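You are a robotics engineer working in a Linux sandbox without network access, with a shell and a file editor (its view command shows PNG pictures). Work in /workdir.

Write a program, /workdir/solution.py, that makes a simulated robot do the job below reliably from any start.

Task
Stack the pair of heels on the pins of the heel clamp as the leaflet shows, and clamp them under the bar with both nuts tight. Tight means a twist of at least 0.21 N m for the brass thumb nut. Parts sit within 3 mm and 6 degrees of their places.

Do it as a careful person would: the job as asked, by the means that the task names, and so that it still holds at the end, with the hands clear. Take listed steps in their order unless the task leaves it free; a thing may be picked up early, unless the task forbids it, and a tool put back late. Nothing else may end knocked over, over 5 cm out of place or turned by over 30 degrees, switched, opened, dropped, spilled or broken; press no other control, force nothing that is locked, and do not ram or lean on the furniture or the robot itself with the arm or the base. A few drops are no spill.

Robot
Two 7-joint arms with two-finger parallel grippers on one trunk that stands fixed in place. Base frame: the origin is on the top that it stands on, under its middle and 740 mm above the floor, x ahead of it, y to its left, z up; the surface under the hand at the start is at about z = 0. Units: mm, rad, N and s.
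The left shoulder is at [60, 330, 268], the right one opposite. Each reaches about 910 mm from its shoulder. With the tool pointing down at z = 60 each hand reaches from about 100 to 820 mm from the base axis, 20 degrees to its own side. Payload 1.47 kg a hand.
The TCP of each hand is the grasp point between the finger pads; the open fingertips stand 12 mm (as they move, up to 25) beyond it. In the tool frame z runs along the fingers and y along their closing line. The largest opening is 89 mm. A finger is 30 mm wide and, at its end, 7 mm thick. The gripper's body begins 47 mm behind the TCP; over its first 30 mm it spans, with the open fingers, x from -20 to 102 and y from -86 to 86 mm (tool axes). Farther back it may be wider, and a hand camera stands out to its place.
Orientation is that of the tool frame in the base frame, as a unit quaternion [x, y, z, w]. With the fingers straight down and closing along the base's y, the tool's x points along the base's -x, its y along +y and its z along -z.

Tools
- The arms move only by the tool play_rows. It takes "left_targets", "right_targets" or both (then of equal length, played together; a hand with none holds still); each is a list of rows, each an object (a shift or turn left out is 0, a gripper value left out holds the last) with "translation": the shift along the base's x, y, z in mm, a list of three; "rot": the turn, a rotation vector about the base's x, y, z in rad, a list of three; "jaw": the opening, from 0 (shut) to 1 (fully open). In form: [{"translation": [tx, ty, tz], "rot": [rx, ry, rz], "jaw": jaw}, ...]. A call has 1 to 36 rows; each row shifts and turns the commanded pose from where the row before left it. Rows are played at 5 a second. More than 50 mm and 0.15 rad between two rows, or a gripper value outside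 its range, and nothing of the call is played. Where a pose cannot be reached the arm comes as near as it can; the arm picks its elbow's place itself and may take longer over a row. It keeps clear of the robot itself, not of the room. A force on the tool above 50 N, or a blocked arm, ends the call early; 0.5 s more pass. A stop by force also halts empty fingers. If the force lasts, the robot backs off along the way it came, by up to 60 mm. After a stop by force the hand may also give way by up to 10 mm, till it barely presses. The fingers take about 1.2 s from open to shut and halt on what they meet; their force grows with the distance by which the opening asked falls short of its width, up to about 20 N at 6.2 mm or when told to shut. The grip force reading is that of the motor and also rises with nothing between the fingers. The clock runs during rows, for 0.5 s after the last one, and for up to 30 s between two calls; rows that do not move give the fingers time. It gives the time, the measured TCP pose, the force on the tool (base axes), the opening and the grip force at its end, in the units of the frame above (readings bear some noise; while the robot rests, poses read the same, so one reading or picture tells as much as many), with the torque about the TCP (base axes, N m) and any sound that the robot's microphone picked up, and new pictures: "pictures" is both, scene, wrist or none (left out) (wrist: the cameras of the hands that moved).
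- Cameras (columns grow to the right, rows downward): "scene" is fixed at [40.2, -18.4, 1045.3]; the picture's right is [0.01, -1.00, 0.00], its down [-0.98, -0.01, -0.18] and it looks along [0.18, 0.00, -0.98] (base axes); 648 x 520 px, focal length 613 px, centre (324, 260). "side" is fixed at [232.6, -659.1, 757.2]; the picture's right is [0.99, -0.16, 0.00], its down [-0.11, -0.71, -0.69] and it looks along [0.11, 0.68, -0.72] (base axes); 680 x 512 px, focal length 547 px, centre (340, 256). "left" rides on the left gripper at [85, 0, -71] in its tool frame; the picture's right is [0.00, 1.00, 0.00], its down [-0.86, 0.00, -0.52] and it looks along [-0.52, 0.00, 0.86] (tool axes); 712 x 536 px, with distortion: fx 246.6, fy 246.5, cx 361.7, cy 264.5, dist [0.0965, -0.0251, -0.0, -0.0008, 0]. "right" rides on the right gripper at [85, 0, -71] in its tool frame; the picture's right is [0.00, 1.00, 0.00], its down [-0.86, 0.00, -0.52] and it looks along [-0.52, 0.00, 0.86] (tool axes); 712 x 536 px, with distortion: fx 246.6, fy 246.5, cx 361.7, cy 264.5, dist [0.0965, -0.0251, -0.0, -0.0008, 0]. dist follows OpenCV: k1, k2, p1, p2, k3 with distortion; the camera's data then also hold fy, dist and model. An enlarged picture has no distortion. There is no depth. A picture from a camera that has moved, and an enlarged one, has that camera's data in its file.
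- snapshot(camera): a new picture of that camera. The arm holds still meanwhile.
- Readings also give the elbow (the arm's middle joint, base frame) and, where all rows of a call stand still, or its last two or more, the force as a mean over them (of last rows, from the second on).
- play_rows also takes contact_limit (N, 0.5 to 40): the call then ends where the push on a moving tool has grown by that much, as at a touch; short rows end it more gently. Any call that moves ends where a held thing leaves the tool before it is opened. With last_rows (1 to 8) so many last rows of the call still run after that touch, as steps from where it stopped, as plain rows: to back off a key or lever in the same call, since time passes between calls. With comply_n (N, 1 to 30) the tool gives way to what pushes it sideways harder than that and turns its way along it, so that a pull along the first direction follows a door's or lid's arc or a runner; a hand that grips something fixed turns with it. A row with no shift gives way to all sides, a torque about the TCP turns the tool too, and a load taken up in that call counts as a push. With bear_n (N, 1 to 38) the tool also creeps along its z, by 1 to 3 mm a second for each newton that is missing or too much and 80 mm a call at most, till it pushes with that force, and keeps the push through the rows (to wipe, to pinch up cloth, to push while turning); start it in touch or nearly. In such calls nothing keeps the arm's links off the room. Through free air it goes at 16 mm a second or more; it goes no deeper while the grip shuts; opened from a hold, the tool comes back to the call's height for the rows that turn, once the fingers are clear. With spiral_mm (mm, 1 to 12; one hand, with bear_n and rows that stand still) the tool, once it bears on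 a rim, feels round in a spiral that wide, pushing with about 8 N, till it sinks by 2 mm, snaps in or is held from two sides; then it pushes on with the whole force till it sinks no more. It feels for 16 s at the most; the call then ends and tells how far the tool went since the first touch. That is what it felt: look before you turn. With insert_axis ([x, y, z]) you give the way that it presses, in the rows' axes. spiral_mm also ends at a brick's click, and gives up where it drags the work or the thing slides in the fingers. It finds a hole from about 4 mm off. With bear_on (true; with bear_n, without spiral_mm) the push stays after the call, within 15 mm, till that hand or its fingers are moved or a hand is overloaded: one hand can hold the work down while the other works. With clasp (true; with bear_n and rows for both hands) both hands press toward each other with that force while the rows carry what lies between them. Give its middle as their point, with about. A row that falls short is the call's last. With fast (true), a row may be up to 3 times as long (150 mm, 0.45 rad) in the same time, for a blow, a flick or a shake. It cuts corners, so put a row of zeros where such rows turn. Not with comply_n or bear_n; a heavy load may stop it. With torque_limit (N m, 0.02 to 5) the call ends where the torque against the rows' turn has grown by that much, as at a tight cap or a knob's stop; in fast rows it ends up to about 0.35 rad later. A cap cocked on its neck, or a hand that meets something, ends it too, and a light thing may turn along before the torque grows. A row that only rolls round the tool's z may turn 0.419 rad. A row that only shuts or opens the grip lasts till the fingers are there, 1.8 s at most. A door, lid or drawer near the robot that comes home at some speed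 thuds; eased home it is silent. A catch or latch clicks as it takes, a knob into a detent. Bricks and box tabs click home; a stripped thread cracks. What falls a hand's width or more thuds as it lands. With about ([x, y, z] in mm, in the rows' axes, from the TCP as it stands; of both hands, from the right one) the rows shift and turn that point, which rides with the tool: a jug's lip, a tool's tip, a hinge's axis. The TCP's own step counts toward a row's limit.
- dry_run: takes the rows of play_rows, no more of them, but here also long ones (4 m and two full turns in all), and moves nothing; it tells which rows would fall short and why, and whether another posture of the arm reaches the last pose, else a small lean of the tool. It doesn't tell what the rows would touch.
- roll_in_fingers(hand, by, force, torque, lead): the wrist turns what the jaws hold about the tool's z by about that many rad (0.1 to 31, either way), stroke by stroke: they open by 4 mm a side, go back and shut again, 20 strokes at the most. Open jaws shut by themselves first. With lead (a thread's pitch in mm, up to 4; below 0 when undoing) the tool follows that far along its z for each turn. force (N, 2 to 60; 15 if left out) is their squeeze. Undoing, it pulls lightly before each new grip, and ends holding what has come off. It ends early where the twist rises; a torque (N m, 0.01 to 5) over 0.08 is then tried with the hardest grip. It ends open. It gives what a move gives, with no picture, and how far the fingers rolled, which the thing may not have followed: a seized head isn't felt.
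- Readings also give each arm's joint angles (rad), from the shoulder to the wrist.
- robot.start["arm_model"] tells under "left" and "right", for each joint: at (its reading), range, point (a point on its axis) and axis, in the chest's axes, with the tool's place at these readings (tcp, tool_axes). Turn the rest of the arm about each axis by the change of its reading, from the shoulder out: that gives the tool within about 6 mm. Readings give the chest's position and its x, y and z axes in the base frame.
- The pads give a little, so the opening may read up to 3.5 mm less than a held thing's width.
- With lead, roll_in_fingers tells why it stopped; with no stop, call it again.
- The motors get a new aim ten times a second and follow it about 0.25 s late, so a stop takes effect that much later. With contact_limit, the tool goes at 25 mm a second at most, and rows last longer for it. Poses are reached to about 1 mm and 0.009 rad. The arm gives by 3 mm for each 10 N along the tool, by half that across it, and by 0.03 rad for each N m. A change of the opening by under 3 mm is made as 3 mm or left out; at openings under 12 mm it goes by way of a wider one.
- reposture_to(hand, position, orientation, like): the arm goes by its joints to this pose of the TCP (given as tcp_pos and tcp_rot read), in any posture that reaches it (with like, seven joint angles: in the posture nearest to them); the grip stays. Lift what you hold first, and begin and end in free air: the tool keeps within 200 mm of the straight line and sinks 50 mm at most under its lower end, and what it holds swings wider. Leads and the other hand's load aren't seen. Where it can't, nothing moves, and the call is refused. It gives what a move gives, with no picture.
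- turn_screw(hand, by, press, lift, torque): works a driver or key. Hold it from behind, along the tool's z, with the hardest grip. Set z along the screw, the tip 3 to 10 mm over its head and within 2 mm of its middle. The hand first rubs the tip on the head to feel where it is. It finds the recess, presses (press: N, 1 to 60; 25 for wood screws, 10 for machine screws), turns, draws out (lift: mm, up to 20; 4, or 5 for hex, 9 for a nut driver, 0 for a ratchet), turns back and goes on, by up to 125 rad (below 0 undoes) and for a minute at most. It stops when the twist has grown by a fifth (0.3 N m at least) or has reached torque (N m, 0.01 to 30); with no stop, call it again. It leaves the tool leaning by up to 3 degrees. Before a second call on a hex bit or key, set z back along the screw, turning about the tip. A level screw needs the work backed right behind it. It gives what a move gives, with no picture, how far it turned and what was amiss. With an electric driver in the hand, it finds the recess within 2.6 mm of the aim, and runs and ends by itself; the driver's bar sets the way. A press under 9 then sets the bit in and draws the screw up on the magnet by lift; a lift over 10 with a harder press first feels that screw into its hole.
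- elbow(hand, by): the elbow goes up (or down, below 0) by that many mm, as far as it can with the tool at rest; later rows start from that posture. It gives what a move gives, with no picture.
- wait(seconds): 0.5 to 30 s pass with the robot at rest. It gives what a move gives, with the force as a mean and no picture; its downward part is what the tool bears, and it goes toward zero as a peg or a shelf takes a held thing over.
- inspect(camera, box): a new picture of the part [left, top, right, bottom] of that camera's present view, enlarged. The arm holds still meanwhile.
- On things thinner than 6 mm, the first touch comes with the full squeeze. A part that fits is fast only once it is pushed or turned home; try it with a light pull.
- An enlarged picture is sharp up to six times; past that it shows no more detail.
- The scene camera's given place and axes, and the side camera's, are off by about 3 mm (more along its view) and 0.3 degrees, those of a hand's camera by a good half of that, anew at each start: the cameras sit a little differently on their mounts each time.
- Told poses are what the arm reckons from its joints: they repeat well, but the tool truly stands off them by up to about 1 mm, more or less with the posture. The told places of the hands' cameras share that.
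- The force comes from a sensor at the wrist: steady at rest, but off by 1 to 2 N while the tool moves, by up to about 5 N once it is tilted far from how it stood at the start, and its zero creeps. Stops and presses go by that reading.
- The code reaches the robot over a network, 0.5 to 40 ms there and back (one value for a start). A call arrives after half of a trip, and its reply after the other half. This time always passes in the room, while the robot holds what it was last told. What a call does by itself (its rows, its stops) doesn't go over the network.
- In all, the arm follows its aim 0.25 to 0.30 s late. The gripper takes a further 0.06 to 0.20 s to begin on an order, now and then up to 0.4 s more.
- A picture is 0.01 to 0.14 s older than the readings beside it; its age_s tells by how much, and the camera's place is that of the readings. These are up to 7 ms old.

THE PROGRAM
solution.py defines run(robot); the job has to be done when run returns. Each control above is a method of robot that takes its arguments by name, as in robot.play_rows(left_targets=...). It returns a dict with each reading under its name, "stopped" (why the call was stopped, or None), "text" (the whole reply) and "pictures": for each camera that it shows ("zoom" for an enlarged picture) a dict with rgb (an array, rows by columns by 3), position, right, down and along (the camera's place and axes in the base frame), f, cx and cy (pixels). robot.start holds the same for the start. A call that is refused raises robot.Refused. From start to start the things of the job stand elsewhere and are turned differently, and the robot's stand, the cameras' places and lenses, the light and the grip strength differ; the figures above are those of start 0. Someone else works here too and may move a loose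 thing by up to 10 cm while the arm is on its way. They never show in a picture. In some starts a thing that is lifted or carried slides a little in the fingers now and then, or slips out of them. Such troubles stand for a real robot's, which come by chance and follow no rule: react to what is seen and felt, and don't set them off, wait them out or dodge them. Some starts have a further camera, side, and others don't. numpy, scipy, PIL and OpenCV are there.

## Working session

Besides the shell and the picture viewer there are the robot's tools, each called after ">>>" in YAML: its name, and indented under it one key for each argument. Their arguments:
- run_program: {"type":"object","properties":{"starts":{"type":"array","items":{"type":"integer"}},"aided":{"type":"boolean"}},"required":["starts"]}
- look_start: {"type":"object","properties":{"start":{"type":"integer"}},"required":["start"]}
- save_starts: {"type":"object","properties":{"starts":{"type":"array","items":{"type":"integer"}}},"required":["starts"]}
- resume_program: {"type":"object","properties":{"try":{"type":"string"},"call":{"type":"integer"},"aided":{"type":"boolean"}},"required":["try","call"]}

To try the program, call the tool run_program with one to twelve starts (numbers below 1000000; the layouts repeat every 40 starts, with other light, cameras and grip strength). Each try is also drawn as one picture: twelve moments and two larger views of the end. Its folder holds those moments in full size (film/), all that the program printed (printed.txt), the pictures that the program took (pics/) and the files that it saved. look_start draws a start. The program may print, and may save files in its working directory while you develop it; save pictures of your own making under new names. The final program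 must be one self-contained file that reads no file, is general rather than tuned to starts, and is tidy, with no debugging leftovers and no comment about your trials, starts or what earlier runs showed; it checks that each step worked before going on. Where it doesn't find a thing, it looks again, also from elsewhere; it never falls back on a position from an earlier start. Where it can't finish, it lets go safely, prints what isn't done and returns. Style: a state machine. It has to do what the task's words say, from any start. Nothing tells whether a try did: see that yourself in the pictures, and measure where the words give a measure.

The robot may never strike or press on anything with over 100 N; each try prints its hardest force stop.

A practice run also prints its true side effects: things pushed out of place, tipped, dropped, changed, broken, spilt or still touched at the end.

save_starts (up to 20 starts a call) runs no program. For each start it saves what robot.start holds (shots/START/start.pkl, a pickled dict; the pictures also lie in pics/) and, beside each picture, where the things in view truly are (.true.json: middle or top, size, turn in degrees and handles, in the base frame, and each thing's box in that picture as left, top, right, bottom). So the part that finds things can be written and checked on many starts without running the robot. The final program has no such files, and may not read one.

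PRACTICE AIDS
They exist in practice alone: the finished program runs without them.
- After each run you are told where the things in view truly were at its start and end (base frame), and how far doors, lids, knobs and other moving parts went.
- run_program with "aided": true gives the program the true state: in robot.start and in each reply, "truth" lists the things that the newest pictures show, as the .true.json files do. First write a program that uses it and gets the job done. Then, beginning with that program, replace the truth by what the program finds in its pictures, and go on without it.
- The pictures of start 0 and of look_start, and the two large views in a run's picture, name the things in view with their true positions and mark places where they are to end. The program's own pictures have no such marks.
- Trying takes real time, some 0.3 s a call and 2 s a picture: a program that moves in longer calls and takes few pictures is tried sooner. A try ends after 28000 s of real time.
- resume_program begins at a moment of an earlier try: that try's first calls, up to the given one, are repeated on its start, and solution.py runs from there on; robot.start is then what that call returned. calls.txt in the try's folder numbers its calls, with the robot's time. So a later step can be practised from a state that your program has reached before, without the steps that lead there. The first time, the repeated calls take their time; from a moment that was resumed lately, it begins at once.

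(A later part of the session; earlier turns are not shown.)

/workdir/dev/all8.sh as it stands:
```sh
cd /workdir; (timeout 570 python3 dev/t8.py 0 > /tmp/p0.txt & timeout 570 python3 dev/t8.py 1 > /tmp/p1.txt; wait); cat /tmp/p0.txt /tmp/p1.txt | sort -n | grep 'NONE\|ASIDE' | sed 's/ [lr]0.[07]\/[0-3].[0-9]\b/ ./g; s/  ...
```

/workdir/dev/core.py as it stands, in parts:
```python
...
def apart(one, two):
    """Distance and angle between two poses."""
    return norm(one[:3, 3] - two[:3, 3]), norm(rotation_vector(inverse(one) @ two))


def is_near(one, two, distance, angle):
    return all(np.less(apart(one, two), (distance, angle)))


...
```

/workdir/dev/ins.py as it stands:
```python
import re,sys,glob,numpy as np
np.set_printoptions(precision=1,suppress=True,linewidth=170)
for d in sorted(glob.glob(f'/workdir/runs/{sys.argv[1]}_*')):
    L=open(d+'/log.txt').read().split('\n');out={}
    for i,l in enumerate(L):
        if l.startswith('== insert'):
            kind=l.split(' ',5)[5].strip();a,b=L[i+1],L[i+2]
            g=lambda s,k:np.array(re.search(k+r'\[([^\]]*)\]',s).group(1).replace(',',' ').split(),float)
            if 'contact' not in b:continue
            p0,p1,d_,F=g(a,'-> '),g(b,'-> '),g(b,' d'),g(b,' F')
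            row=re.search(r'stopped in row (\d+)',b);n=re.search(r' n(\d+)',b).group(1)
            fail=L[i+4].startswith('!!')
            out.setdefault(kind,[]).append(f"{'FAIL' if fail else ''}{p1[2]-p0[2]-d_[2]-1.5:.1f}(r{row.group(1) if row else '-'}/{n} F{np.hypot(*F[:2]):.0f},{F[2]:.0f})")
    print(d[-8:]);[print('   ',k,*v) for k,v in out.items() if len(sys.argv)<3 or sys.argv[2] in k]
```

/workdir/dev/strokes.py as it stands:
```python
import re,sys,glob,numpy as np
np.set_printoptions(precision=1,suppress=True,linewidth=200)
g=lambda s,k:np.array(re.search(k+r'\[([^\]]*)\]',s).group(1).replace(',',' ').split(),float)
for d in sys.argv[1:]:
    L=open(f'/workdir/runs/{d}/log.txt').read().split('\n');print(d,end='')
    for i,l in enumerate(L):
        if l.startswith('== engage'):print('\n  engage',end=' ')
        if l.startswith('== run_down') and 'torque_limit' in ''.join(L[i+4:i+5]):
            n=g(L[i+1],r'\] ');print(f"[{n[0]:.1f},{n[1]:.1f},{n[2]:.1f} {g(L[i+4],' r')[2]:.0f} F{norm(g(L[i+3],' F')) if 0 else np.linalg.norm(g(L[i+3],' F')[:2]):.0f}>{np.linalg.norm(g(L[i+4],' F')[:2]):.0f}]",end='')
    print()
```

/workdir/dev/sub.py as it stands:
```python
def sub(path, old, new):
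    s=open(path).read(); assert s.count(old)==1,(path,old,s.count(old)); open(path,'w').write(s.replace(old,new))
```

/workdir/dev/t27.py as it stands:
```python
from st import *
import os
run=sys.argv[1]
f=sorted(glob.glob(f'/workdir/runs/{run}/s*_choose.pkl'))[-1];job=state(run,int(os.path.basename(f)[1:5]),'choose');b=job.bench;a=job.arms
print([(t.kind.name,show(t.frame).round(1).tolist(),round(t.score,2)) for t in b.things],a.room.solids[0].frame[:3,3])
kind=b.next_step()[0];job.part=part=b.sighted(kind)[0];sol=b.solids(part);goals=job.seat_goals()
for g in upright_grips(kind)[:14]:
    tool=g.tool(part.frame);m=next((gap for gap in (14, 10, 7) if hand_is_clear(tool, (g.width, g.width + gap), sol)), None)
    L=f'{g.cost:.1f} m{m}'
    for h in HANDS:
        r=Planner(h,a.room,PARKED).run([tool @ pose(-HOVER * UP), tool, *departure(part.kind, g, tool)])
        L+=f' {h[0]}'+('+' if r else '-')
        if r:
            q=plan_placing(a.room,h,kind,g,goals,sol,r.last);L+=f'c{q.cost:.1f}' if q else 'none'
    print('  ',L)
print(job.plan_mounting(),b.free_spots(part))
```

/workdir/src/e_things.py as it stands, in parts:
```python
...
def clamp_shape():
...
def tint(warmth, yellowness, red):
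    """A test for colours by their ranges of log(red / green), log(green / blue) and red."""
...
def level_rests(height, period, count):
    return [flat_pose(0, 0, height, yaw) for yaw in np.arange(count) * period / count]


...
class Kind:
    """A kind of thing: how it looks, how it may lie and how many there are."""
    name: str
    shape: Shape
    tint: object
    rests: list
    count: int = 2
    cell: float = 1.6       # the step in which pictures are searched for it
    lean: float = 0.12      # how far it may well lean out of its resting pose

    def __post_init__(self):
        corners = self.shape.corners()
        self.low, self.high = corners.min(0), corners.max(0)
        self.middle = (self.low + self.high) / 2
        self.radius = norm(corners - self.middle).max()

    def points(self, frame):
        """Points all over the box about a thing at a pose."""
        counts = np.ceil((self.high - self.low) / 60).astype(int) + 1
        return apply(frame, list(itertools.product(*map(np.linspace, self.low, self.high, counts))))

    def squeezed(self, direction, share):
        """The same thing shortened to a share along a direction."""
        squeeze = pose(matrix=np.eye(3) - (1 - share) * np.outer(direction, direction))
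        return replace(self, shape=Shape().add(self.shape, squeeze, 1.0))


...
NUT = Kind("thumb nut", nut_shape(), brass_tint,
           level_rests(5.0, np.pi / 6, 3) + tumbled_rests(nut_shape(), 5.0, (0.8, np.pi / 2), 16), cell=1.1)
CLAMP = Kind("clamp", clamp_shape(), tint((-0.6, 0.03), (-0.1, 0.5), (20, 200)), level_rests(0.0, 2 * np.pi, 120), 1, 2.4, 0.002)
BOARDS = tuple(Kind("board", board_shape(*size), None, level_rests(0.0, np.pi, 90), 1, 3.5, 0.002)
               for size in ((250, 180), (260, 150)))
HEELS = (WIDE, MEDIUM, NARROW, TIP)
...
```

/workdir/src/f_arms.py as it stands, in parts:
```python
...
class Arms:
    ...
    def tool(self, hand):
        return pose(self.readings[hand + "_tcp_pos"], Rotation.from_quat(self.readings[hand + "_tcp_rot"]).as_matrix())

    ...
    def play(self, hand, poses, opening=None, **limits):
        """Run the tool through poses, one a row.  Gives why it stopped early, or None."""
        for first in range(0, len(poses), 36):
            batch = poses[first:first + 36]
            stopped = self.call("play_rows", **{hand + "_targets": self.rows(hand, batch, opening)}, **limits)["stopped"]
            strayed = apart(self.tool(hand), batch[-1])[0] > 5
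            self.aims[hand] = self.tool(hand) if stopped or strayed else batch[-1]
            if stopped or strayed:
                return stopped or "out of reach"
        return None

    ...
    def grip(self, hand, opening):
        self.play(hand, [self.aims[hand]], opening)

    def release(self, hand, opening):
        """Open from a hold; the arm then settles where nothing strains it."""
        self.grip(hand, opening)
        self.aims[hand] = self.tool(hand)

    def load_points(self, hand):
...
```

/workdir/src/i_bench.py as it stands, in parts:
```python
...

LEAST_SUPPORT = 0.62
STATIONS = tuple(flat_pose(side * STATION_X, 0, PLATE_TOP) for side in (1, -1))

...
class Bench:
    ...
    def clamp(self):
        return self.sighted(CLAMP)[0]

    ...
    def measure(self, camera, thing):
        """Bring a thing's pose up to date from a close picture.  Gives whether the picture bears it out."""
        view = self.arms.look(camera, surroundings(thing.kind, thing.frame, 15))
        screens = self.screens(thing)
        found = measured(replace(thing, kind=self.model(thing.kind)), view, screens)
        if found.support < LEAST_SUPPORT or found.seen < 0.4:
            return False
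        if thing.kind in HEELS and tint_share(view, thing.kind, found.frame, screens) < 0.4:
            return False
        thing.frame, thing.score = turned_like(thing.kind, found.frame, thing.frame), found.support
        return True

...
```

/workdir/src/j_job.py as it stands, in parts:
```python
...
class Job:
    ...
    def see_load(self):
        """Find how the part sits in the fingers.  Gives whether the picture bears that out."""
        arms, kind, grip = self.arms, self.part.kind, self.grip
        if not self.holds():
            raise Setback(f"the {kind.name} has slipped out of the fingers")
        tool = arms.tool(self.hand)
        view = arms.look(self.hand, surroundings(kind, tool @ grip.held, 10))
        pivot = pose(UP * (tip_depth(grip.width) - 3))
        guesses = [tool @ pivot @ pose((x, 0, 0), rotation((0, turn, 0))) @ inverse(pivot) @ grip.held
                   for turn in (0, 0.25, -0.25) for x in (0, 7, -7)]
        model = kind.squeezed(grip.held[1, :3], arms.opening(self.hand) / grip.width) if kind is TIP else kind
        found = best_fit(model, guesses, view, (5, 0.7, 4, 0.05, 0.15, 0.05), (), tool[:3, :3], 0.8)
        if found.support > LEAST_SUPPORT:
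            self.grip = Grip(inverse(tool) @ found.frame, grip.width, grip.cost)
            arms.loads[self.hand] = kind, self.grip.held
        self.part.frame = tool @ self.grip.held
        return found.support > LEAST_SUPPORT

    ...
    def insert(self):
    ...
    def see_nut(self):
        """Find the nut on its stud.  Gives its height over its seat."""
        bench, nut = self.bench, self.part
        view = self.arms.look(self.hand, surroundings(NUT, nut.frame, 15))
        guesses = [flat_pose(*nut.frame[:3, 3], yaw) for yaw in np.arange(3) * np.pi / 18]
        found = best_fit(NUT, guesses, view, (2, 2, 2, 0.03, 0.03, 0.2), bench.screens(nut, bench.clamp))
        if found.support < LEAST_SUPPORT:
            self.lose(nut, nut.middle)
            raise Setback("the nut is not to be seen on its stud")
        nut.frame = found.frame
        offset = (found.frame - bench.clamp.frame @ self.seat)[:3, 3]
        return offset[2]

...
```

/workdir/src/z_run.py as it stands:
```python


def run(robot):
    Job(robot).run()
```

```bash
cd /workdir
python3 - <<'E'
import sys;sys.path.insert(0,'dev')
from sub import sub
# A, B
sub('src/f_arms.py','''            strayed = apart(self.tool(hand), batch[-1])[0] > 5
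''','''            strayed = not is_near(self.tool(hand), batch[-1], 5.0, 0.06)
''')
sub('src/f_arms.py','''    def release(self, hand, opening):
        """Open from a hold; the arm then settles where nothing strains it."""
        self.grip(hand, opening)
        self.aims[hand] = self.tool(hand)
''','''    def settle(self, hand):
        """Reckon from where a free hand is, if that is not where it was sent."""
        if not is_near(self.tool(hand), self.aims[hand], 1.5, 0.03):
            self.aims[hand] = self.tool(hand)
''')
# D
sub('src/e_things.py','''    lean: float = 0.12      # how far it may well lean out of its resting pose
''','''    lean: float = 0.12      # how far it may well lean out of its resting pose
    proof: float = 0.62     # the share of its edges that a close picture has to bear out
''')
sub('src/e_things.py','''CLAMP = Kind("clamp", clamp_shape(), tint((-0.6, 0.03), (-0.1, 0.5), (20, 200)), level_rests(0.0, 2 * np.pi, 120), 1, 2.4, 0.002)''',
'''CLAMP = Kind("clamp", clamp_shape(), tint((-0.6, 0.03), (-0.1, 0.5), (20, 200)), level_rests(0.0, 2 * np.pi, 120),
             1, 2.4, 0.002, 0.48)''')
sub('src/i_bench.py','LEAST_SUPPORT = 0.62\n','')
sub('src/i_bench.py','''        if found.support < LEAST_SUPPORT or found.seen < 0.4:
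            return False
        if thing.kind in HEELS''','''        if found.support < thing.kind.proof or found.seen < 0.4:
            return False
        if thing.kind in HEELS''')
sub('src/i_bench.py','''        if found.support < LEAST_SUPPORT or found.seen < 0.4:
            return False
        self.clamp.frame''','''        if found.support < CLAMP.proof or found.seen < 0.4:
            return False
        self.clamp.frame''')
sub('src/j_job.py','''        if found.support > LEAST_SUPPORT:
''','''        if found.support > kind.proof:
''')
sub('src/j_job.py','return found.support > LEAST_SUPPORT','return found.support > kind.proof')
sub('src/j_job.py','if found.support < LEAST_SUPPORT:','if found.support < NUT.proof:')
E
grep -n 'release(\|LEAST_SUPPORT' src/*.py
```

```text
src/j_job.py:212:        arms.release(self.hand, self.grip.width + RELEASE)
src/j_job.py:360:        arms.release(hand, NUT_GRIP_WIDTH + RELEASE)
src/j_job.py:376:                arms.release(hand, NUT_GRIP_WIDTH + RELEASE)
src/j_job.py:389:            arms.release(self.hand, NUT_GRIP_WIDTH + RELEASE)
```

```bash
cd /workdir && wc -l src/*.py && cat build.sh && cat src/j_job.py
```

```text
   91 src/a_base.py
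   82 src/b_solid.py
  298 src/c_arm.py
  245 src/d_vision.py
  171 src/e_things.py
  196 src/f_arms.py
   57 src/g_find.py
  189 src/h_grips.py
  226 src/i_bench.py
  424 src/j_job.py
    4 src/z_run.py
 1983 total
#!/bin/bash
# usage: build.sh [extra dev file]
cd /workdir; cat src/[a-y]_*.py > dev/core.py
if [ -n "$1" ]; then cat dev/core.py "$@" > solution.py; else cat dev/core.py src/z_run.py > solution.py; fi


# --------------------------------------------------------------------------- the job

READY = 38.0            # from this far off a part is seen a last time before it is gripped
NEAR = 5.0              # from this far over the pins or studs a held part is lined up
MOST_SETBACKS = 10      # on the way to one seat
SNUG, TIGHT, AMPLY_TIGHT = 0.12, 0.21, 0.33     # twists on a nut, in N m


class Impasse(Exception):
    """The job cannot be finished."""


def entry_height(kind):
    """The height over the clamp's foot at which a part meets the pins or studs."""
    return STUD_TOP if kind in (BAR, NUT) else PIN_TOP


class Job:
    """The state machine.  Each state is a method that gives the next state, or raises a Setback."""

    def __init__(self, robot):
        self.arms = Arms(robot)
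        self.bench = Bench(self.arms)
        self.part = None        # the sighting of the part in work
        self.plan = None        # how it is taken up
        self.grip = None        # how it is held; None while the hands are empty
        self.placing = None     # where it is bound for
        self.seat = None        # that place in the clamp's frame
        self.aside = False      # whether it is only to be moved to a handier place
        self.sought = None      # a missing kind of thing, and where to look first
        self.turned = 0.0       # how far the nut in work has been turned
        self.idle_twist = 0.0   # what the wrist reads with the fingers open about that nut
        self.setbacks = 0

    @property
    def hand(self):
        return self.plan.hand

    def run(self, state=None):
        state = state or self.prepare
        while state is not None:
            try:
                state = state()
            except Setback as setback:
                print(f"Setback: {setback}.")
                self.setbacks += 1
                state = self.recover if self.setbacks <= MOST_SETBACKS else self.give_up
            except Impasse as impasse:
                print(f"Impasse: {impasse}.")
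                state = self.give_up

    # ----- finding things

    def prepare(self):
        """Find the leaflet, so as to keep clear of it, and how the hands' cameras sit."""
        arms = self.arms
        leaflet = find_leaflet([arms.viewed(*shot) for shot in arms.robot.start["pictures"].items()])
        if leaflet is None:
            arms.room.solids = [leaflet_solid(390.0, 0.0, 900.0)]
        else:
            arms.room.solids = [leaflet_solid(*leaflet[0])]
            self.bench.middle = leaflet[0][1]
        for hand in HANDS:
            arms.calibrate(hand)
        return self.survey

    def survey(self):
        for outlook in self.bench.survey():
            self.bench.scan(*outlook)
        return self.choose

    def lose(self, thing, place):
        """Forget where a thing was, and have it searched for about a place."""
        if thing in self.bench.things:
            self.bench.things.remove(thing)
        self.sought = thing.kind, place[:2]

    def search(self):
        (kind, place), self.sought = self.sought, None
        missing = self.bench.missing(kind)
        for count, outlook in enumerate(self.bench.outlooks(place)):
            self.bench.scan(*outlook, (kind,), (0.0, 22.0, 45.0) if count and kind is not CLAMP else (0.0,))
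            if self.bench.missing(kind) < missing:
                return self.choose if self.grip is None else self.carry
        raise Impasse(f"a {kind.name} cannot be found")

    # ----- taking up a part

    def seat_goals(self):
        kind, seats = self.bench.next_step()
        turns = {BAR: np.pi * np.arange(2), NUT: np.pi / 6 * np.arange(12)}.get(kind, [0.0])
        return [(0.0, self.bench.clamp.frame @ seat @ flat_pose(0, 0, 0, yaw)) for seat in seats for yaw in turns]

    def choose(self):
        """Decide which part goes on next, and how."""
        bench = self.bench
        kind = bench.next_step()[0]
        if kind is None:
            return self.finish
        if bench.missing(CLAMP) or not bench.sighted(kind):
            self.sought = CLAMP if bench.missing(CLAMP) else kind, None
            return self.search
        parts = bench.sighted(kind)[::-1]
        for self.part in parts:
            self.seat = bench.seat_of(self.part)
            if self.seat is not None:
                return self.engage if kind is NUT else self.note_mounted
        for self.aside, self.part in itertools.product((False, True), parts):
            self.plan = self.plan_aside() if self.aside else self.plan_mounting()
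            if self.plan is not None:
                return self.examine
        raise Impasse(f"no hand can take up a {kind.name}")

    def note_mounted(self):
        self.bench.mount(self.part, self.seat)
        self.setbacks, self.turned = 0, 0.0
        return self.choose

    def plan_mounting(self):
        part, goals = self.part, self.seat_goals()
        if tilt_of(part.frame) > MOST_TILT:
            return None
        return plan_transfer(self.arms, part, upright_grips(part.kind), lambda grip: goals, self.bench.solids(part))

    def plan_aside(self):
        part, spots = self.part, self.bench.free_spots(self.part)
        fallen = part.kind is NUT and tilt_of(part.frame) > MOST_TILT
        grips = righting_grips(part.frame) if fallen else upright_grips(part.kind, steep=True)
        return plan_transfer(self.arms, part, grips, lambda grip: resting_goals(part, grip, spots), self.bench.solids(part))

    def examine(self):
        """Come up to the part, and see on the way that it still lies as planned."""
        arms, part, plan = self.arms, self.part, self.plan
        planned = part.frame
        arms.go(plan.hand, plan.run.first)
        arms.grip(plan.hand, plan.opening)
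        for distance in (HOVER, READY):
            if distance < HOVER:
                arms.move(plan.hand, plan.grip.tool(part.frame) @ pose(-distance * UP))
            if not self.bench.measure(plan.hand, part):
                self.lose(part, part.middle)
                raise Setback(f"the {part.kind.name} is not where it was")
            if not is_near(part.frame, planned, 6.0, 0.1):
                part.failed_grips.clear()
                raise Setback(f"the {part.kind.name} does not lie as it seemed to")
        return self.grasp

    def holds(self):
        return -6 < self.arms.opening(self.hand) - self.grip.width < 4

    def grasp(self):
        arms, part, hand, grip = self.arms, self.part, self.hand, self.plan.grip
        tool = grip.tool(part.frame)
        leaving = departure(part.kind, grip, tool)
        part.failed_grips.append((hand, grip.held))
        if not arms.reaches(hand, [tool] + leaving):
            raise Setback(f"the {hand} hand does not reach the {part.kind.name}")
        arms.move(hand, tool @ pose((4 - READY) * UP))
        if arms.feel(hand, tool, 5.0, 3.0) > 2.5:
            raise Setback(f"something is in the fingers' way at the {part.kind.name}")
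        arms.grip(hand, 0.0)
        self.grip = grip
        if not self.holds():
            self.grip = None
            arms.grip(hand, self.plan.opening)
            raise Setback(f"the fingers missed the {part.kind.name}")
        self.bench.things.remove(part)
        arms.loads[hand] = part.kind, grip.held
        for target in leaving:
            arms.move(hand, target, 12.0)
        return self.carry

    # ----- carrying and mounting it

    def carry(self):
        """Take the part over an open seat, or over a free spot where that cannot be."""
        arms, bench, part = self.arms, self.bench, self.part
        if not self.holds():
            raise Setback(f"the {part.kind.name} has slipped out of the fingers")
        for self.aside in (self.aside, True):
            goals = resting_goals(part, self.grip, bench.free_spots(part)) if self.aside else self.seat_goals()
            self.placing = plan_placing(arms.room, self.hand, part.kind, self.grip, goals, bench.solids(), arms.joints(self.hand))
            if self.placing is not None:
                arms.go(self.hand, self.placing.run.first)
                return self.set_down if self.aside else self.align
        raise Impasse(f"there is no place for the {part.kind.name}")

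    def see_load(self):
        """Find how the part sits in the fingers.  Gives whether the picture bears that out."""
        arms, kind, grip = self.arms, self.part.kind, self.grip
        if not self.holds():
            raise Setback(f"the {kind.name} has slipped out of the fingers")
        tool = arms.tool(self.hand)
        view = arms.look(self.hand, surroundings(kind, tool @ grip.held, 10))
        pivot = pose(UP * (tip_depth(grip.width) - 3))
        guesses = [tool @ pivot @ pose((x, 0, 0), rotation((0, turn, 0))) @ inverse(pivot) @ grip.held
                   for turn in (0, 0.25, -0.25) for x in (0, 7, -7)]
        model = kind.squeezed(grip.held[1, :3], arms.opening(self.hand) / grip.width) if kind is TIP else kind
        found = best_fit(model, guesses, view, (5, 0.7, 4, 0.05, 0.15, 0.05), (), tool[:3, :3], 0.8)
        if found.support > kind.proof:
            self.grip = Grip(inverse(tool) @ found.frame, grip.width, grip.cost)
            arms.loads[self.hand] = kind, self.grip.held
        self.part.frame = tool @ self.grip.held
        return found.support > kind.proof

    def let_go(self):
        """Open the fingers, and leave the part as a loose one where it is now."""
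        arms, part = self.arms, self.part
        part.frame = arms.tool(self.hand) @ self.grip.held
        arms.release(self.hand, self.grip.width + RELEASE)
        self.grip, arms.loads = None, {}
        part.failed_grips.clear()
        self.bench.things.append(part)
        arms.rise(self.hand)

    def set_down(self):
        arms, hand, planned = self.arms, self.hand, self.grip
        self.see_load()
        if not is_near(self.grip.held, planned.held, 3.0, 0.1):
            return self.carry
        tool = planned.tool(self.placing.goal)
        arms.feel(hand, shifted(tool, UP * 20), 6.0, 5.0)
        if arms.feel(hand, shifted(tool, -UP), 4.0) > 7:
            raise Setback(f"something is in the way of the {self.part.kind.name}")
        self.let_go()
        self.part.frame = levelled(self.part.frame, self.part.middle)
        self.setbacks += 1
        return self.check

    def seated_tool(self, height=0.0):
        """The tool's pose with the part over its seat."""
        seat = turned_like(self.part.kind, self.bench.clamp.frame @ self.seat, self.placing.goal)
        return self.grip.tool(shifted(seat, UP * height))

    def see_clamp(self):
        """Find the clamp exactly; where the load hides it, from either side."""
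        arms, bench, hand = self.arms, self.bench, self.hand
        if bench.locate_clamp(hand):
            return
        start = arms.aims[hand]
        sides = [shifted(start, bench.clamp.frame[:3, 1] * way) for way in (50, -50)]
        for side in sorted(sides, key=lambda side: -side[0, 3]):
            if arms.can_move(hand, side):
                arms.move(hand, side)
                found = bench.locate_clamp(hand)
                arms.move(hand, start)
                if found:
                    return
        self.lose(bench.clamp, bench.clamp.middle)
        raise Setback("the clamp is not where it was")

    def align(self):
        """Line the part up just over the pins or studs, by pictures of both."""
        arms, bench, kind, hand = self.arms, self.bench, self.part.kind, self.hand
        self.seat = min(bench.next_step()[1], key=lambda seat: apart(bench.clamp.frame @ seat, self.placing.goal)[0])
        for attempt in range(5):
            if not self.see_load():
                self.aside = True
                raise Setback(f"the {kind.name} cannot be made out in the fingers")
            if attempt == 0:
                self.see_clamp()
            else:
                bench.locate_clamp(hand)
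            target, end = self.seated_tool(entry_height(kind) - self.seat[2, 3] + NEAR), self.seated_tool()
            if not hand_is_clear(end, (self.grip.width,), bench.solids()) or not arms.reaches(hand, [target, end]):
                self.aside = True
                raise Setback(f"the {kind.name} cannot be put on as it is held")
            if is_near(arms.tool(hand), target, 2.0, 0.02):
                return self.insert
            if not is_near(shifted(arms.tool(hand), UP * (target - arms.tool(hand))[2, 3]), target, 5.0, 0.05):
                arms.move(hand, carrying_pose(kind, self.grip, end), 15.0)
            arms.move(hand, target, 15.0)
        raise Setback(f"the {kind.name} does not line up")

    def insert(self):
        arms, kind, hand = self.arms, self.part.kind, self.hand
        rest, push, step = (THREAD_TOP - self.seat[2, 3], 4.0, 1.0) if kind is NUT else (0.0, 9.0, 1.5)
        start = self.seated_tool(entry_height(kind) - self.seat[2, 3] + 3)
        arms.move(hand, start)
        arms.feel(hand, self.seated_tool(rest - 1.5), push, step)
        if (arms.tool(hand) - self.seated_tool(rest))[2, 3] > 1.8 and arms.feel(hand, start, 12.0) < 2:
            raise Setback(f"the {kind.name} did not go down to its seat")
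        self.let_go()
        return self.check

    def check(self):
        """See where the part has come to lie."""
        if not self.bench.measure(self.hand, self.part):
            self.lose(self.part, self.part.middle)
            raise Setback(f"the {self.part.kind.name} is not where it was let go")
        return self.choose

    # ----- screwing down a nut

    def see_nut(self):
        """Find the nut on its stud.  Gives its height over its seat."""
        bench, nut = self.bench, self.part
        view = self.arms.look(self.hand, surroundings(NUT, nut.frame, 15))
        guesses = [flat_pose(*nut.frame[:3, 3], yaw) for yaw in np.arange(3) * np.pi / 18]
        found = best_fit(NUT, guesses, view, (2, 2, 2, 0.03, 0.03, 0.2), bench.screens(nut, bench.clamp))
        if found.support < NUT.proof:
            self.lose(nut, nut.middle)
            raise Setback("the nut is not to be seen on its stud")
        nut.frame = found.frame
        offset = (found.frame - bench.clamp.frame @ self.seat)[:3, 3]
        return offset[2]

    def engage(self):
        """Bring open fingers about a nut that sits on its stud."""
        arms, nut = self.arms, self.part
        strokes = [plan_stroke(arms, hand, self.bench.clamp.frame @ self.seat) for hand in HANDS]
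        if not any(strokes):
            raise Impasse("no hand can turn the nut")
        self.plan = stroke = min(filter(None, strokes), key=lambda one: one.cost + 0.5 * arms.is_parked(one.hand))
        arms.go(stroke.hand, stroke.posture)
        arms.grip(stroke.hand, NUT_GRIP_WIDTH + RELEASE)
        self.see_nut()
        if not arms.reaches(stroke.hand, [stroke.tool(nut.frame), *self.helix(stroke.tool(nut.frame), stroke.angle, 0.3)]):
            arms.room.refused[stroke.hand].append(stroke.posture)
            raise Setback(f"the {stroke.hand} hand does not reach all round the nut")
        arms.move(stroke.hand, stroke.tool(nut.frame, NUT_HEIGHT + 3))
        self.see_nut()
        if arms.feel(stroke.hand, stroke.tool(nut.frame)) > 2.5:
            raise Setback("something is in the fingers' way at the nut")
        return self.run_down

    def helix(self, start, angle, step):
        """The poses by which a tool turns clockwise with the nut."""
        axis = (start @ self.plan.grip.held)[:3, 3]
        return [shifted(turned(start, -UP * turn, axis), -UP * PITCH * turn / (2 * np.pi))
                for turn in np.linspace(0, angle, int(abs(angle) / step) + 2)[1:]]

    def stroke_done(self):
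        """How far the hand has turned since the stroke's beginning."""
        return wrap(self.plan.yaw - yaw_of(self.arms.aims[self.hand] @ self.plan.grip.held) - 2.5) + 2.5

    def run_down(self):
        """Make one stroke, which ends early where the nut meets the bar."""
        arms, hand, stroke, nut = self.arms, self.hand, self.plan, self.part
        height = self.see_nut()
        if self.turned > 2 * np.pi * (THREAD_TOP - self.seat[2, 3] + 5) / PITCH:
            raise Impasse("the nut turns without coming tight")
        arms.move(hand, stroke.tool(nut.frame))
        self.idle_twist = arms.twist(hand)
        arms.grip(hand, 0.0)
        if abs(arms.opening(hand) - NUT_GRIP_WIDTH) > 4:
            raise Setback("the fingers missed the nut")
        height -= PITCH * stroke.angle / (2 * np.pi)
        stopped = arms.play(hand, self.helix(arms.aims[hand], stroke.angle, 0.14 if height > 1 else 0.08), torque_limit=SNUG)
        if stopped and height > 1.5:
            raise Setback(f"the nut does not turn freely ({stopped})")
        return self.tighten if stopped else self.turn_back

    def turn_back(self):
        arms, hand, angle = self.arms, self.hand, self.stroke_done()
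        self.turned += angle
        self.part.frame = shifted(self.part.frame, -UP * PITCH * angle / (2 * np.pi))
        arms.release(hand, NUT_GRIP_WIDTH + RELEASE)
        if arms.play(hand, self.helix(arms.aims[hand], -angle, 0.14)):
            raise Setback("the hand could not turn back about the nut")
        return self.run_down

    def tighten(self):
        """Turn on in small steps till the twist is ample, or till the nut forces the fingers apart."""
        arms, hand = self.arms, self.hand
        twists, width = [0.0, 0.0], arms.opening(hand)
        while self.stroke_done() < self.plan.angle:
            if arms.play(hand, self.helix(arms.aims[hand], 0.035, 0.02)):
                raise Setback("the hand was stopped while tightening")
            twists.append(arms.twist(hand) - self.idle_twist)
            twist, slipping = np.convolve(twists, np.ones(3) / 3, "valid").max(), arms.opening(hand) > width + 1
            if twist > (TIGHT + 0.04 if slipping else AMPLY_TIGHT):
                print(f"A nut is tight, with a twist of {twist:.2f} N m.")
                arms.release(hand, NUT_GRIP_WIDTH + RELEASE)
                arms.rise(hand)
                return self.note_mounted
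            if slipping:
                raise Setback(f"the fingers slipped round the nut at {twist:.2f} N m")
        return self.turn_back

    # ----- when things go wrong, and the end

    def recover(self):
        """Get the hands clear of the work, and go on from what they hold."""
        arms = self.arms
        if isinstance(self.plan, Stroke):
            arms.release(self.hand, NUT_GRIP_WIDTH + RELEASE)
        if self.grip is not None and not self.holds():
            self.grip, arms.loads = None, {}
            self.lose(self.part, arms.tool(self.hand)[:3, 3])
            arms.rise(self.hand)
            arms.grip(self.hand, FULL_OPENING)
        for hand in HANDS:
            arms.rise(hand)
        if self.sought is not None:
            return self.search
        return self.choose if self.grip is None else self.carry

    def give_up(self):
        """Put down what is held: on a free spot or, failing that, on what lies under the hand."""
        arms = self.arms
        with suppress(Setback, Impasse):
            self.recover()
            if self.grip is not None:
                self.aside = True
                self.carry()
        if self.grip is not None:
            with suppress(Setback):
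                lowest = apply(arms.tool(self.hand), arms.load_points(self.hand))[:, 2].min()
                arms.feel(self.hand, shifted(arms.aims[self.hand], -UP * lowest), 4.0)
            with suppress(Setback):
                self.let_go()
        return self.finish

    def finish(self):
        """Take both hands away from the work, and tell what is left undone."""
        for hand in sorted(HANDS, key=self.arms.is_parked):
            with suppress(Setback):
                self.arms.park(hand)
        undone = [f"{len(seats) - self.bench.count_mounted(kind)} x {kind.name}"
                  for kind, seats in STEPS if self.bench.count_mounted(kind) < len(seats)]
        print(f"Not done: {', '.join(undone)}." if undone else "The heels are stacked and clamped.")
```

```bash
cd /workdir && cat src/f_arms.py src/z_run.py && cat dev/rec.py
```

```text
# --------------------------------------------------------------------------- the robot

class Setback(Exception):
    """A step did not go as it should have."""


# Upper arm upright, forearm raised, and the shoulder's bulge turned to the back.
PARKED = np.array([1.2, 0.0, -1.25, 1.3, 0.0, 2.35, 0.0])


def pointing_down(position, heading=0.0, lean=0.0):
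    """A tool pose with the camera toward a heading, leaning about the fingers' closing line."""
    return pose(position, rotation(UP * heading) @ np.diag([1.0, -1.0, -1.0]) @ rotation((0, lean, 0)))


class Arms:
    """The robot's controls and cameras in terms of poses."""

    def __init__(self, robot):
        self.robot = robot
        self.readings = dict(robot.start)
        self.room = Room()
        self.room.take_in(np.vstack(arm_capsules("left", self.joints("left"))), 60.0)
        self.loads = {}         # by hand: the kind of part that it holds, and that part's pose in the tool frame
        self.aims = {hand: self.tool(hand) for hand in HANDS}
        self.lenses = {camera: View(picture, inverse(self.mount(camera)) @ camera_pose(picture))
                       for camera, picture in robot.start["pictures"].items()}      # each in the frame of its mount

    def call(self, control, **arguments):
        try:
            reply = getattr(self.robot, control)(**arguments)
        except self.robot.Refused as refusal:
            raise Setback(f"{control} was refused: {refusal}") from refusal
        self.readings.update(reply)
        return reply

    def tool(self, hand):
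        return pose(self.readings[hand + "_tcp_pos"], Rotation.from_quat(self.readings[hand + "_tcp_rot"]).as_matrix())

    def mount(self, camera):
        return self.tool(camera) if camera in HANDS else np.eye(4)

    def joints(self, hand):
        return np.array(self.readings[hand + "_joint angles"], float)

    def opening(self, hand):
        return float(self.readings[hand + "_opening"])

    def force(self, hand):
        return np.array(self.readings[hand + "_wrist_force"], float)

    def twist(self, hand):
        """The torque about the upright axis; above 0 where something resists a clockwise turn."""
        return float(self.readings[hand + "_torque"][2])

    def rows(self, hand, poses, opening=None):
        rows = [{"translation": (two[:3, 3] - one[:3, 3]).tolist(), "rot": rotation_vector(two @ inverse(one)).tolist()}
                for one, two in zip([self.aims[hand]] + poses, poses)]
        return rows if opening is None else [dict(row, jaw=float(np.clip(opening / FULL_OPENING, 0, 1))) for row in rows]

    def reaches(self, hand, poses):
        """Whether the robot itself finds that it can run straight through poses."""
        return "short" not in self.call("dry_run", **{hand + "_targets": self.rows(hand, poses)})["text"]

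    def play(self, hand, poses, opening=None, **limits):
        """Run the tool through poses, one a row.  Gives why it stopped early, or None."""
        for first in range(0, len(poses), 36):
            batch = poses[first:first + 36]
            stopped = self.call("play_rows", **{hand + "_targets": self.rows(hand, batch, opening)}, **limits)["stopped"]
            strayed = not is_near(self.tool(hand), batch[-1], 5.0, 0.06)
            self.aims[hand] = self.tool(hand) if stopped or strayed else batch[-1]
            if stopped or strayed:
                return stopped or "out of reach"
        return None

    def move(self, hand, target, step=25.0, opening=None):
        """Go straight through free air."""
        stopped = self.play(hand, between(self.aims[hand], target, step, 0.12), opening)
        if stopped:
            raise Setback(f"the {hand} hand did not get where it should ({stopped})")

    def feel(self, hand, target, limit=5.0, step=2.5):
        """Go straight and slowly till a touch.  Gives how far from the target the hand has ended."""
        self.play(hand, between(self.aims[hand], target, step, 0.03), contact_limit=limit)
        return apart(self.tool(hand), target)[0]

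    def grip(self, hand, opening):
        self.play(hand, [self.aims[hand]], opening)

    def settle(self, hand):
        """Reckon from where a free hand is, if that is not where it was sent."""
        if not is_near(self.tool(hand), self.aims[hand], 1.5, 0.03):
            self.aims[hand] = self.tool(hand)

    def load_points(self, hand):
        return self.loads[hand][0].points(self.loads[hand][1]) if hand in self.loads else np.zeros((0, 3))

    def load_solids(self):
        return [solid for hand, (kind, held) in self.loads.items()
                for solid in kind.shape.placed_solids(self.tool(hand) @ held)]

    def planner(self, hand, other_joints=PARKED):
        return Planner(hand, self.room, other_joints, self.load_points(hand))

    def can_move(self, hand, target):
        """Whether the arm can take the tool straight to a pose, clear of the robot and the room."""
        planner, joints = self.planner(hand, self.joints(OTHER[hand])), self.joints(hand)[None]
        for step in between(self.aims[hand], target):
            joints, reached = follow(hand, joints, step)
            if not (reached & in_range(joints) & (planner.clearance(joints) >= LEAST_GAP))[0]:
                return False
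        return self.reaches(hand, [target])

    def is_parked(self, hand):
        return np.abs(self.joints(hand) - PARKED).max() < 0.3

    def rise(self, hand):
        """Lift the hand and its load straight up to the height at which they may travel."""
        points = np.vstack([finger_points(self.opening(hand)), self.load_points(hand)])
        lacking = TRAVEL_HEIGHT + 10 - apply(self.tool(hand), points)[:, 2].min()
        if lacking > 5:
            self.move(hand, shifted(self.aims[hand], UP * lacking), 12.0)

    def travel(self, hand, goal):
        """Take an arm to a posture by a clear route."""
        self.rise(hand)
        planner = self.planner(hand, self.joints(OTHER[hand]))
        route = planner.route(self.joints(hand), goal)
        if route is None:
            raise Setback(f"there is no clear way for the {hand} arm")
        for posture in route:
            for leg in planner.legs(self.joints(hand), posture):
                self.swing(hand, leg)

    def swing(self, hand, goal, halvings=3):
        """Go straight in joint space; a way that the robot refuses is tried in halves."""
        tool = tool_pose(hand, goal)
        try:
            reply = self.call("reposture_to", hand=hand, position=tool[:3, 3].tolist(), like=goal.tolist(),
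                              orientation=Rotation.from_matrix(tool[:3, :3]).as_quat().tolist())
        except Setback:
            if not halvings:
                self.room.refused[hand].append(goal)
                raise
            self.swing(hand, (self.joints(hand) + goal) / 2, halvings - 1)
            self.swing(hand, goal, halvings - 1)
            return
        self.aims[hand] = self.tool(hand)
        if reply["stopped"] or apart(self.tool(hand), tool)[0] > 8:
            raise Setback(f"the {hand} arm was stopped on its way ({reply['stopped']})")

    def park(self, hand):
        if not self.is_parked(hand):
            self.travel(hand, PARKED)

    def go(self, hand, posture):
        """Send one arm to work, with the other out of its way."""
        self.park(OTHER[hand])
        self.travel(hand, posture)

    def viewed(self, camera, picture):
        """A picture just taken, with the robot and the room as what may hide things in it."""
        a, b, radii = [TRUNK_A[:-1]], [TRUNK_B[:-1]], [TRUNK_R[:-1]]
        for hand in HANDS:
            kept = CAPSULE_LINK < (5 if hand == camera else 8)
            for column, values in zip((a, b, radii), (*arm_capsules(hand, self.joints(hand)), CAPSULE_R)):
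                column.append(values[kept])
        mount, solids = self.mount(camera), list(self.room.solids)
        if camera in HANDS:
            solids += [solid.placed(mount) for solid in finger_solids(self.opening(camera))]
        capsules = [np.concatenate(column) for column in (a, b, radii)]
        return View(picture, mount @ self.lenses[camera].frame, solids, capsules)

    def look(self, camera, points):
        """An enlarged picture of some points."""
        lens = self.lenses[camera]
        places = np.clip(lens.project(apply(inverse(self.mount(camera)), points)), 0, lens.size)
        low, high = places.min(0), places.max(0)
        size = lens.size * np.clip(((high - low + 10) / lens.size).max(), 1 / 6, 1)
        corner = np.clip((low + high - size) / 2, 0, lens.size - size)
        box = [int(value) for value in (*corner, *(corner + size))]
        return self.viewed(camera, self.call("inspect", camera=camera, box=box)["pictures"]["zoom"])

    def calibrate(self, hand):
        """Find how a hand's camera sits on its mount, from where it sees the open fingertips."""
        if self.opening(hand) < FULL_OPENING - 1:
            self.grip(hand, FULL_OPENING)
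        tool = self.tool(hand)
        view = self.look(hand, apply(tool, FINGERTIPS.edges[:, 0] * 1.15))
        view.solids = []
        found = fit(FINGERTIPS, tool, view, (2.5, 2.5, 2.5, 0.002, 0.002, 0.003), 5.0)
        if found.support > 0.7:
            self.lenses[hand].frame[:3, 3] -= apply(inverse(tool), found.frame[:3, 3])
        return found.support > 0.7


def run(robot):
    Job(robot).run()


import pickle as _pk, time as _tm, traceback as _tb
np.set_printoptions(precision=2,suppress=True,linewidth=170)
_LOG=open('log.txt','w')
def P(*a): print(*a,file=_LOG,flush=True)
def show(f): return np.r_[f[:3,3],np.degrees(yaw_of(f)),np.degrees(tilt_of(f))]
_N=[0];_C=[0]
_viewed=Arms.viewed
def _rec(self,camera,picture):
    v=_viewed(self,camera,picture);_N[0]+=1;v.n=_N[0]
    pic=dict(picture);pic['rgb']=cv2.imencode('.png',pic['rgb'])[1]
    _pk.dump(dict(camera=camera,pic=pic,frame=v.frame,solids=[(s.outline,s.bottom,s.top,s.frame) for s in v.solids],capsules=v.capsules,tool=self.tool(camera) if camera in HANDS else None,opening=self.opening(camera) if camera in HANDS else None),open(f'v{v.n:03d}.pkl','wb'))
    return v
Arms.viewed=_rec
_call=Arms.call
def _lcall(self,control,**a):
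    try: r=_call(self,control,**a)
    except Setback as e:
        P('   refused',e);raise
    if control!='dry_run':_C[0]+=1
    if control=='inspect':return r
    h=a.get('hand') or ('left' if 'left_targets' in a else 'right')
    if control=='dry_run':
        if 'short' in r['text']:P('   dry',r['text'][:200])
        return r
    rows=a.get(h+'_targets');R=self.readings
    extra={k:(round(v,3) if isinstance(v,float) else v) for k,v in a.items() if k not in('left_targets','right_targets','hand','position','like','orientation')}
    d=''
    if rows: d=f"n{len(rows)} d{np.sum([x.get('translation',[0,0,0]) for x in rows],0)} r{np.degrees(np.sum([x.get('rot',[0,0,0]) for x in rows],0)).round(1)}"+(f" jaw{rows[-1]['jaw']*89:.0f}" if 'jaw' in rows[-1] else '')
    snd=[l for l in r['text'].split('\n') if not l.startswith(('left_','right_','chest','time_s','truth')) and 'joints allow' not in l]
    P(f"   c{_C[0]} t{R['time_s']} {control[:4]} {h[0]} {d} {extra or ''} -> {R[h+'_tcp_pos']} F{R[h+'_wrist_force']} T{R[h+'_torque']} o{R[h+'_opening']} g{R[h+'_finger_force']}",' | '.join(snd)[:330])
    return r
Arms.call=_lcall
_FITS=[]
def _wrapfit(name):
    f=globals()[name]
    def g(kind,guesses,view,*a,**k):
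        r=f(kind,guesses,view,*a,**k);views=[view];P(f'   fit {kind.name} v{[v.n for v in views]} {show(r.frame)} sup{r.support:.2f} seen{r.seen:.2f} moved{r.frame[:3,3]-guesses[0][:3,3]} {np.degrees(apart(r.frame,guesses[0])[1]):.1f}')
        _FITS.append((kind.name,[v.n for v in views],guesses[0],r.frame,r.support));_pk.dump(_FITS,open('fits.pkl','wb'))
        return r
    globals()[name]=g
_wrapfit('best_fit')
_fit=fit
def fit(shape,guess,view,*a,**k):
    r=_fit(shape,guess,view,*a,**k);views=[view]
    if not any(shape is K.shape for K in (CLAMP,*BOARDS,*PARTS)):
        P(f'   fit {"fingers" if shape is FINGERTIPS else "assembly"} v{[v.n for v in views]} {show(r.frame)} sup{r.support:.2f} seen{r.seen:.2f} moved{r.frame[:3,3]-guess[:3,3]} {np.degrees(apart(r.frame,guess)[1]):.2f}')
        _FITS.append(('fingers' if shape is FINGERTIPS else 'assembly',[v.n for v in views],guess,r.frame,r.support))
    return r
_NAMED={'kind:'+k.name+str(i):k for i,k in enumerate((CLAMP,*BOARDS,*PARTS))}
_NAMED.update({f'seat{i}{j}':s for i,(k,ss) in enumerate(STEPS) for j,s in enumerate(ss)})
_CLASSES={k:v for k,v in globals().items() if isinstance(v,type) and v.__module__==__name__}
class _Pk(_pk.Pickler):
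    def persistent_id(s,o):
        if o is s.robot:return 'robot'
        if isinstance(o,type):return 'class:'+o.__name__ if _CLASSES.get(o.__name__) is o else None
        return next((k for k,v in _NAMED.items() if v is o),None)
class _Un(_pk.Unpickler):
    def persistent_load(s,k): return s.robot if k=='robot' else _CLASSES[k[6:]] if k.startswith('class:') else _NAMED[k]
def _save(job,name):
    for v in job.arms.lenses.values(): v.levels=None
    job.arms.readings.pop('pictures',None)
    with open(f's{_C[0]:04d}_{name}.pkl','wb') as f:
        p=_Pk(f);p.robot=job.arms.robot;p.dump((job,_C[0]))
def restore(robot,data):
    import io,base64
    u=_Un(io.BytesIO(base64.b64decode(data)));u.robot=robot;job,_C[0]=u.load()
    job.arms.room.__dict__.setdefault('refused',{h:[] for h in HANDS})
    job.__dict__.setdefault('turned',0.0)
    job.arms.loads={h:v for h,v in job.arms.loads.items() if v is not None}
    for c,l in list(job.arms.lenses.items()):
        if isinstance(l,tuple):
            v,m=l;v.frame=inverse(m)@pose(v.__dict__.pop('eye'),v.axes.T);v.frame[:3,3]+=job.arms.camera_shifts.get(c,0);job.arms.lenses[c]=v
    return job
STATE_NAMES='prepare survey search choose examine grasp carry align insert check set_down engage run_down turn_back tighten inspect_work recover finish give_up'.split()
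def _wrapstate(name):
    f=getattr(Job,name)
    def g(self,*a):
        t=_tm.process_time();p=self.part
        P(f"== {name} c{_C[0]} t{self.arms.readings['time_s']} cpu{t:.0f}",p and p.kind.name,(f'{self.plan.hand} grip{self.plan.grip.cost:.1f} cost{self.plan.cost:.1f}{" ASIDE"*self.aside}' if name=='examine' else ''))
        try:_save(self,name)
        except Exception as e:P('save failed',e)
        try:return f(self,*a)
        except Setback as e:
            P('!! Setback',e);raise
    g.__name__=name;setattr(Job,name,g)
for _n in STATE_NAMES:
    if hasattr(Job,_n):_wrapstate(_n)
```

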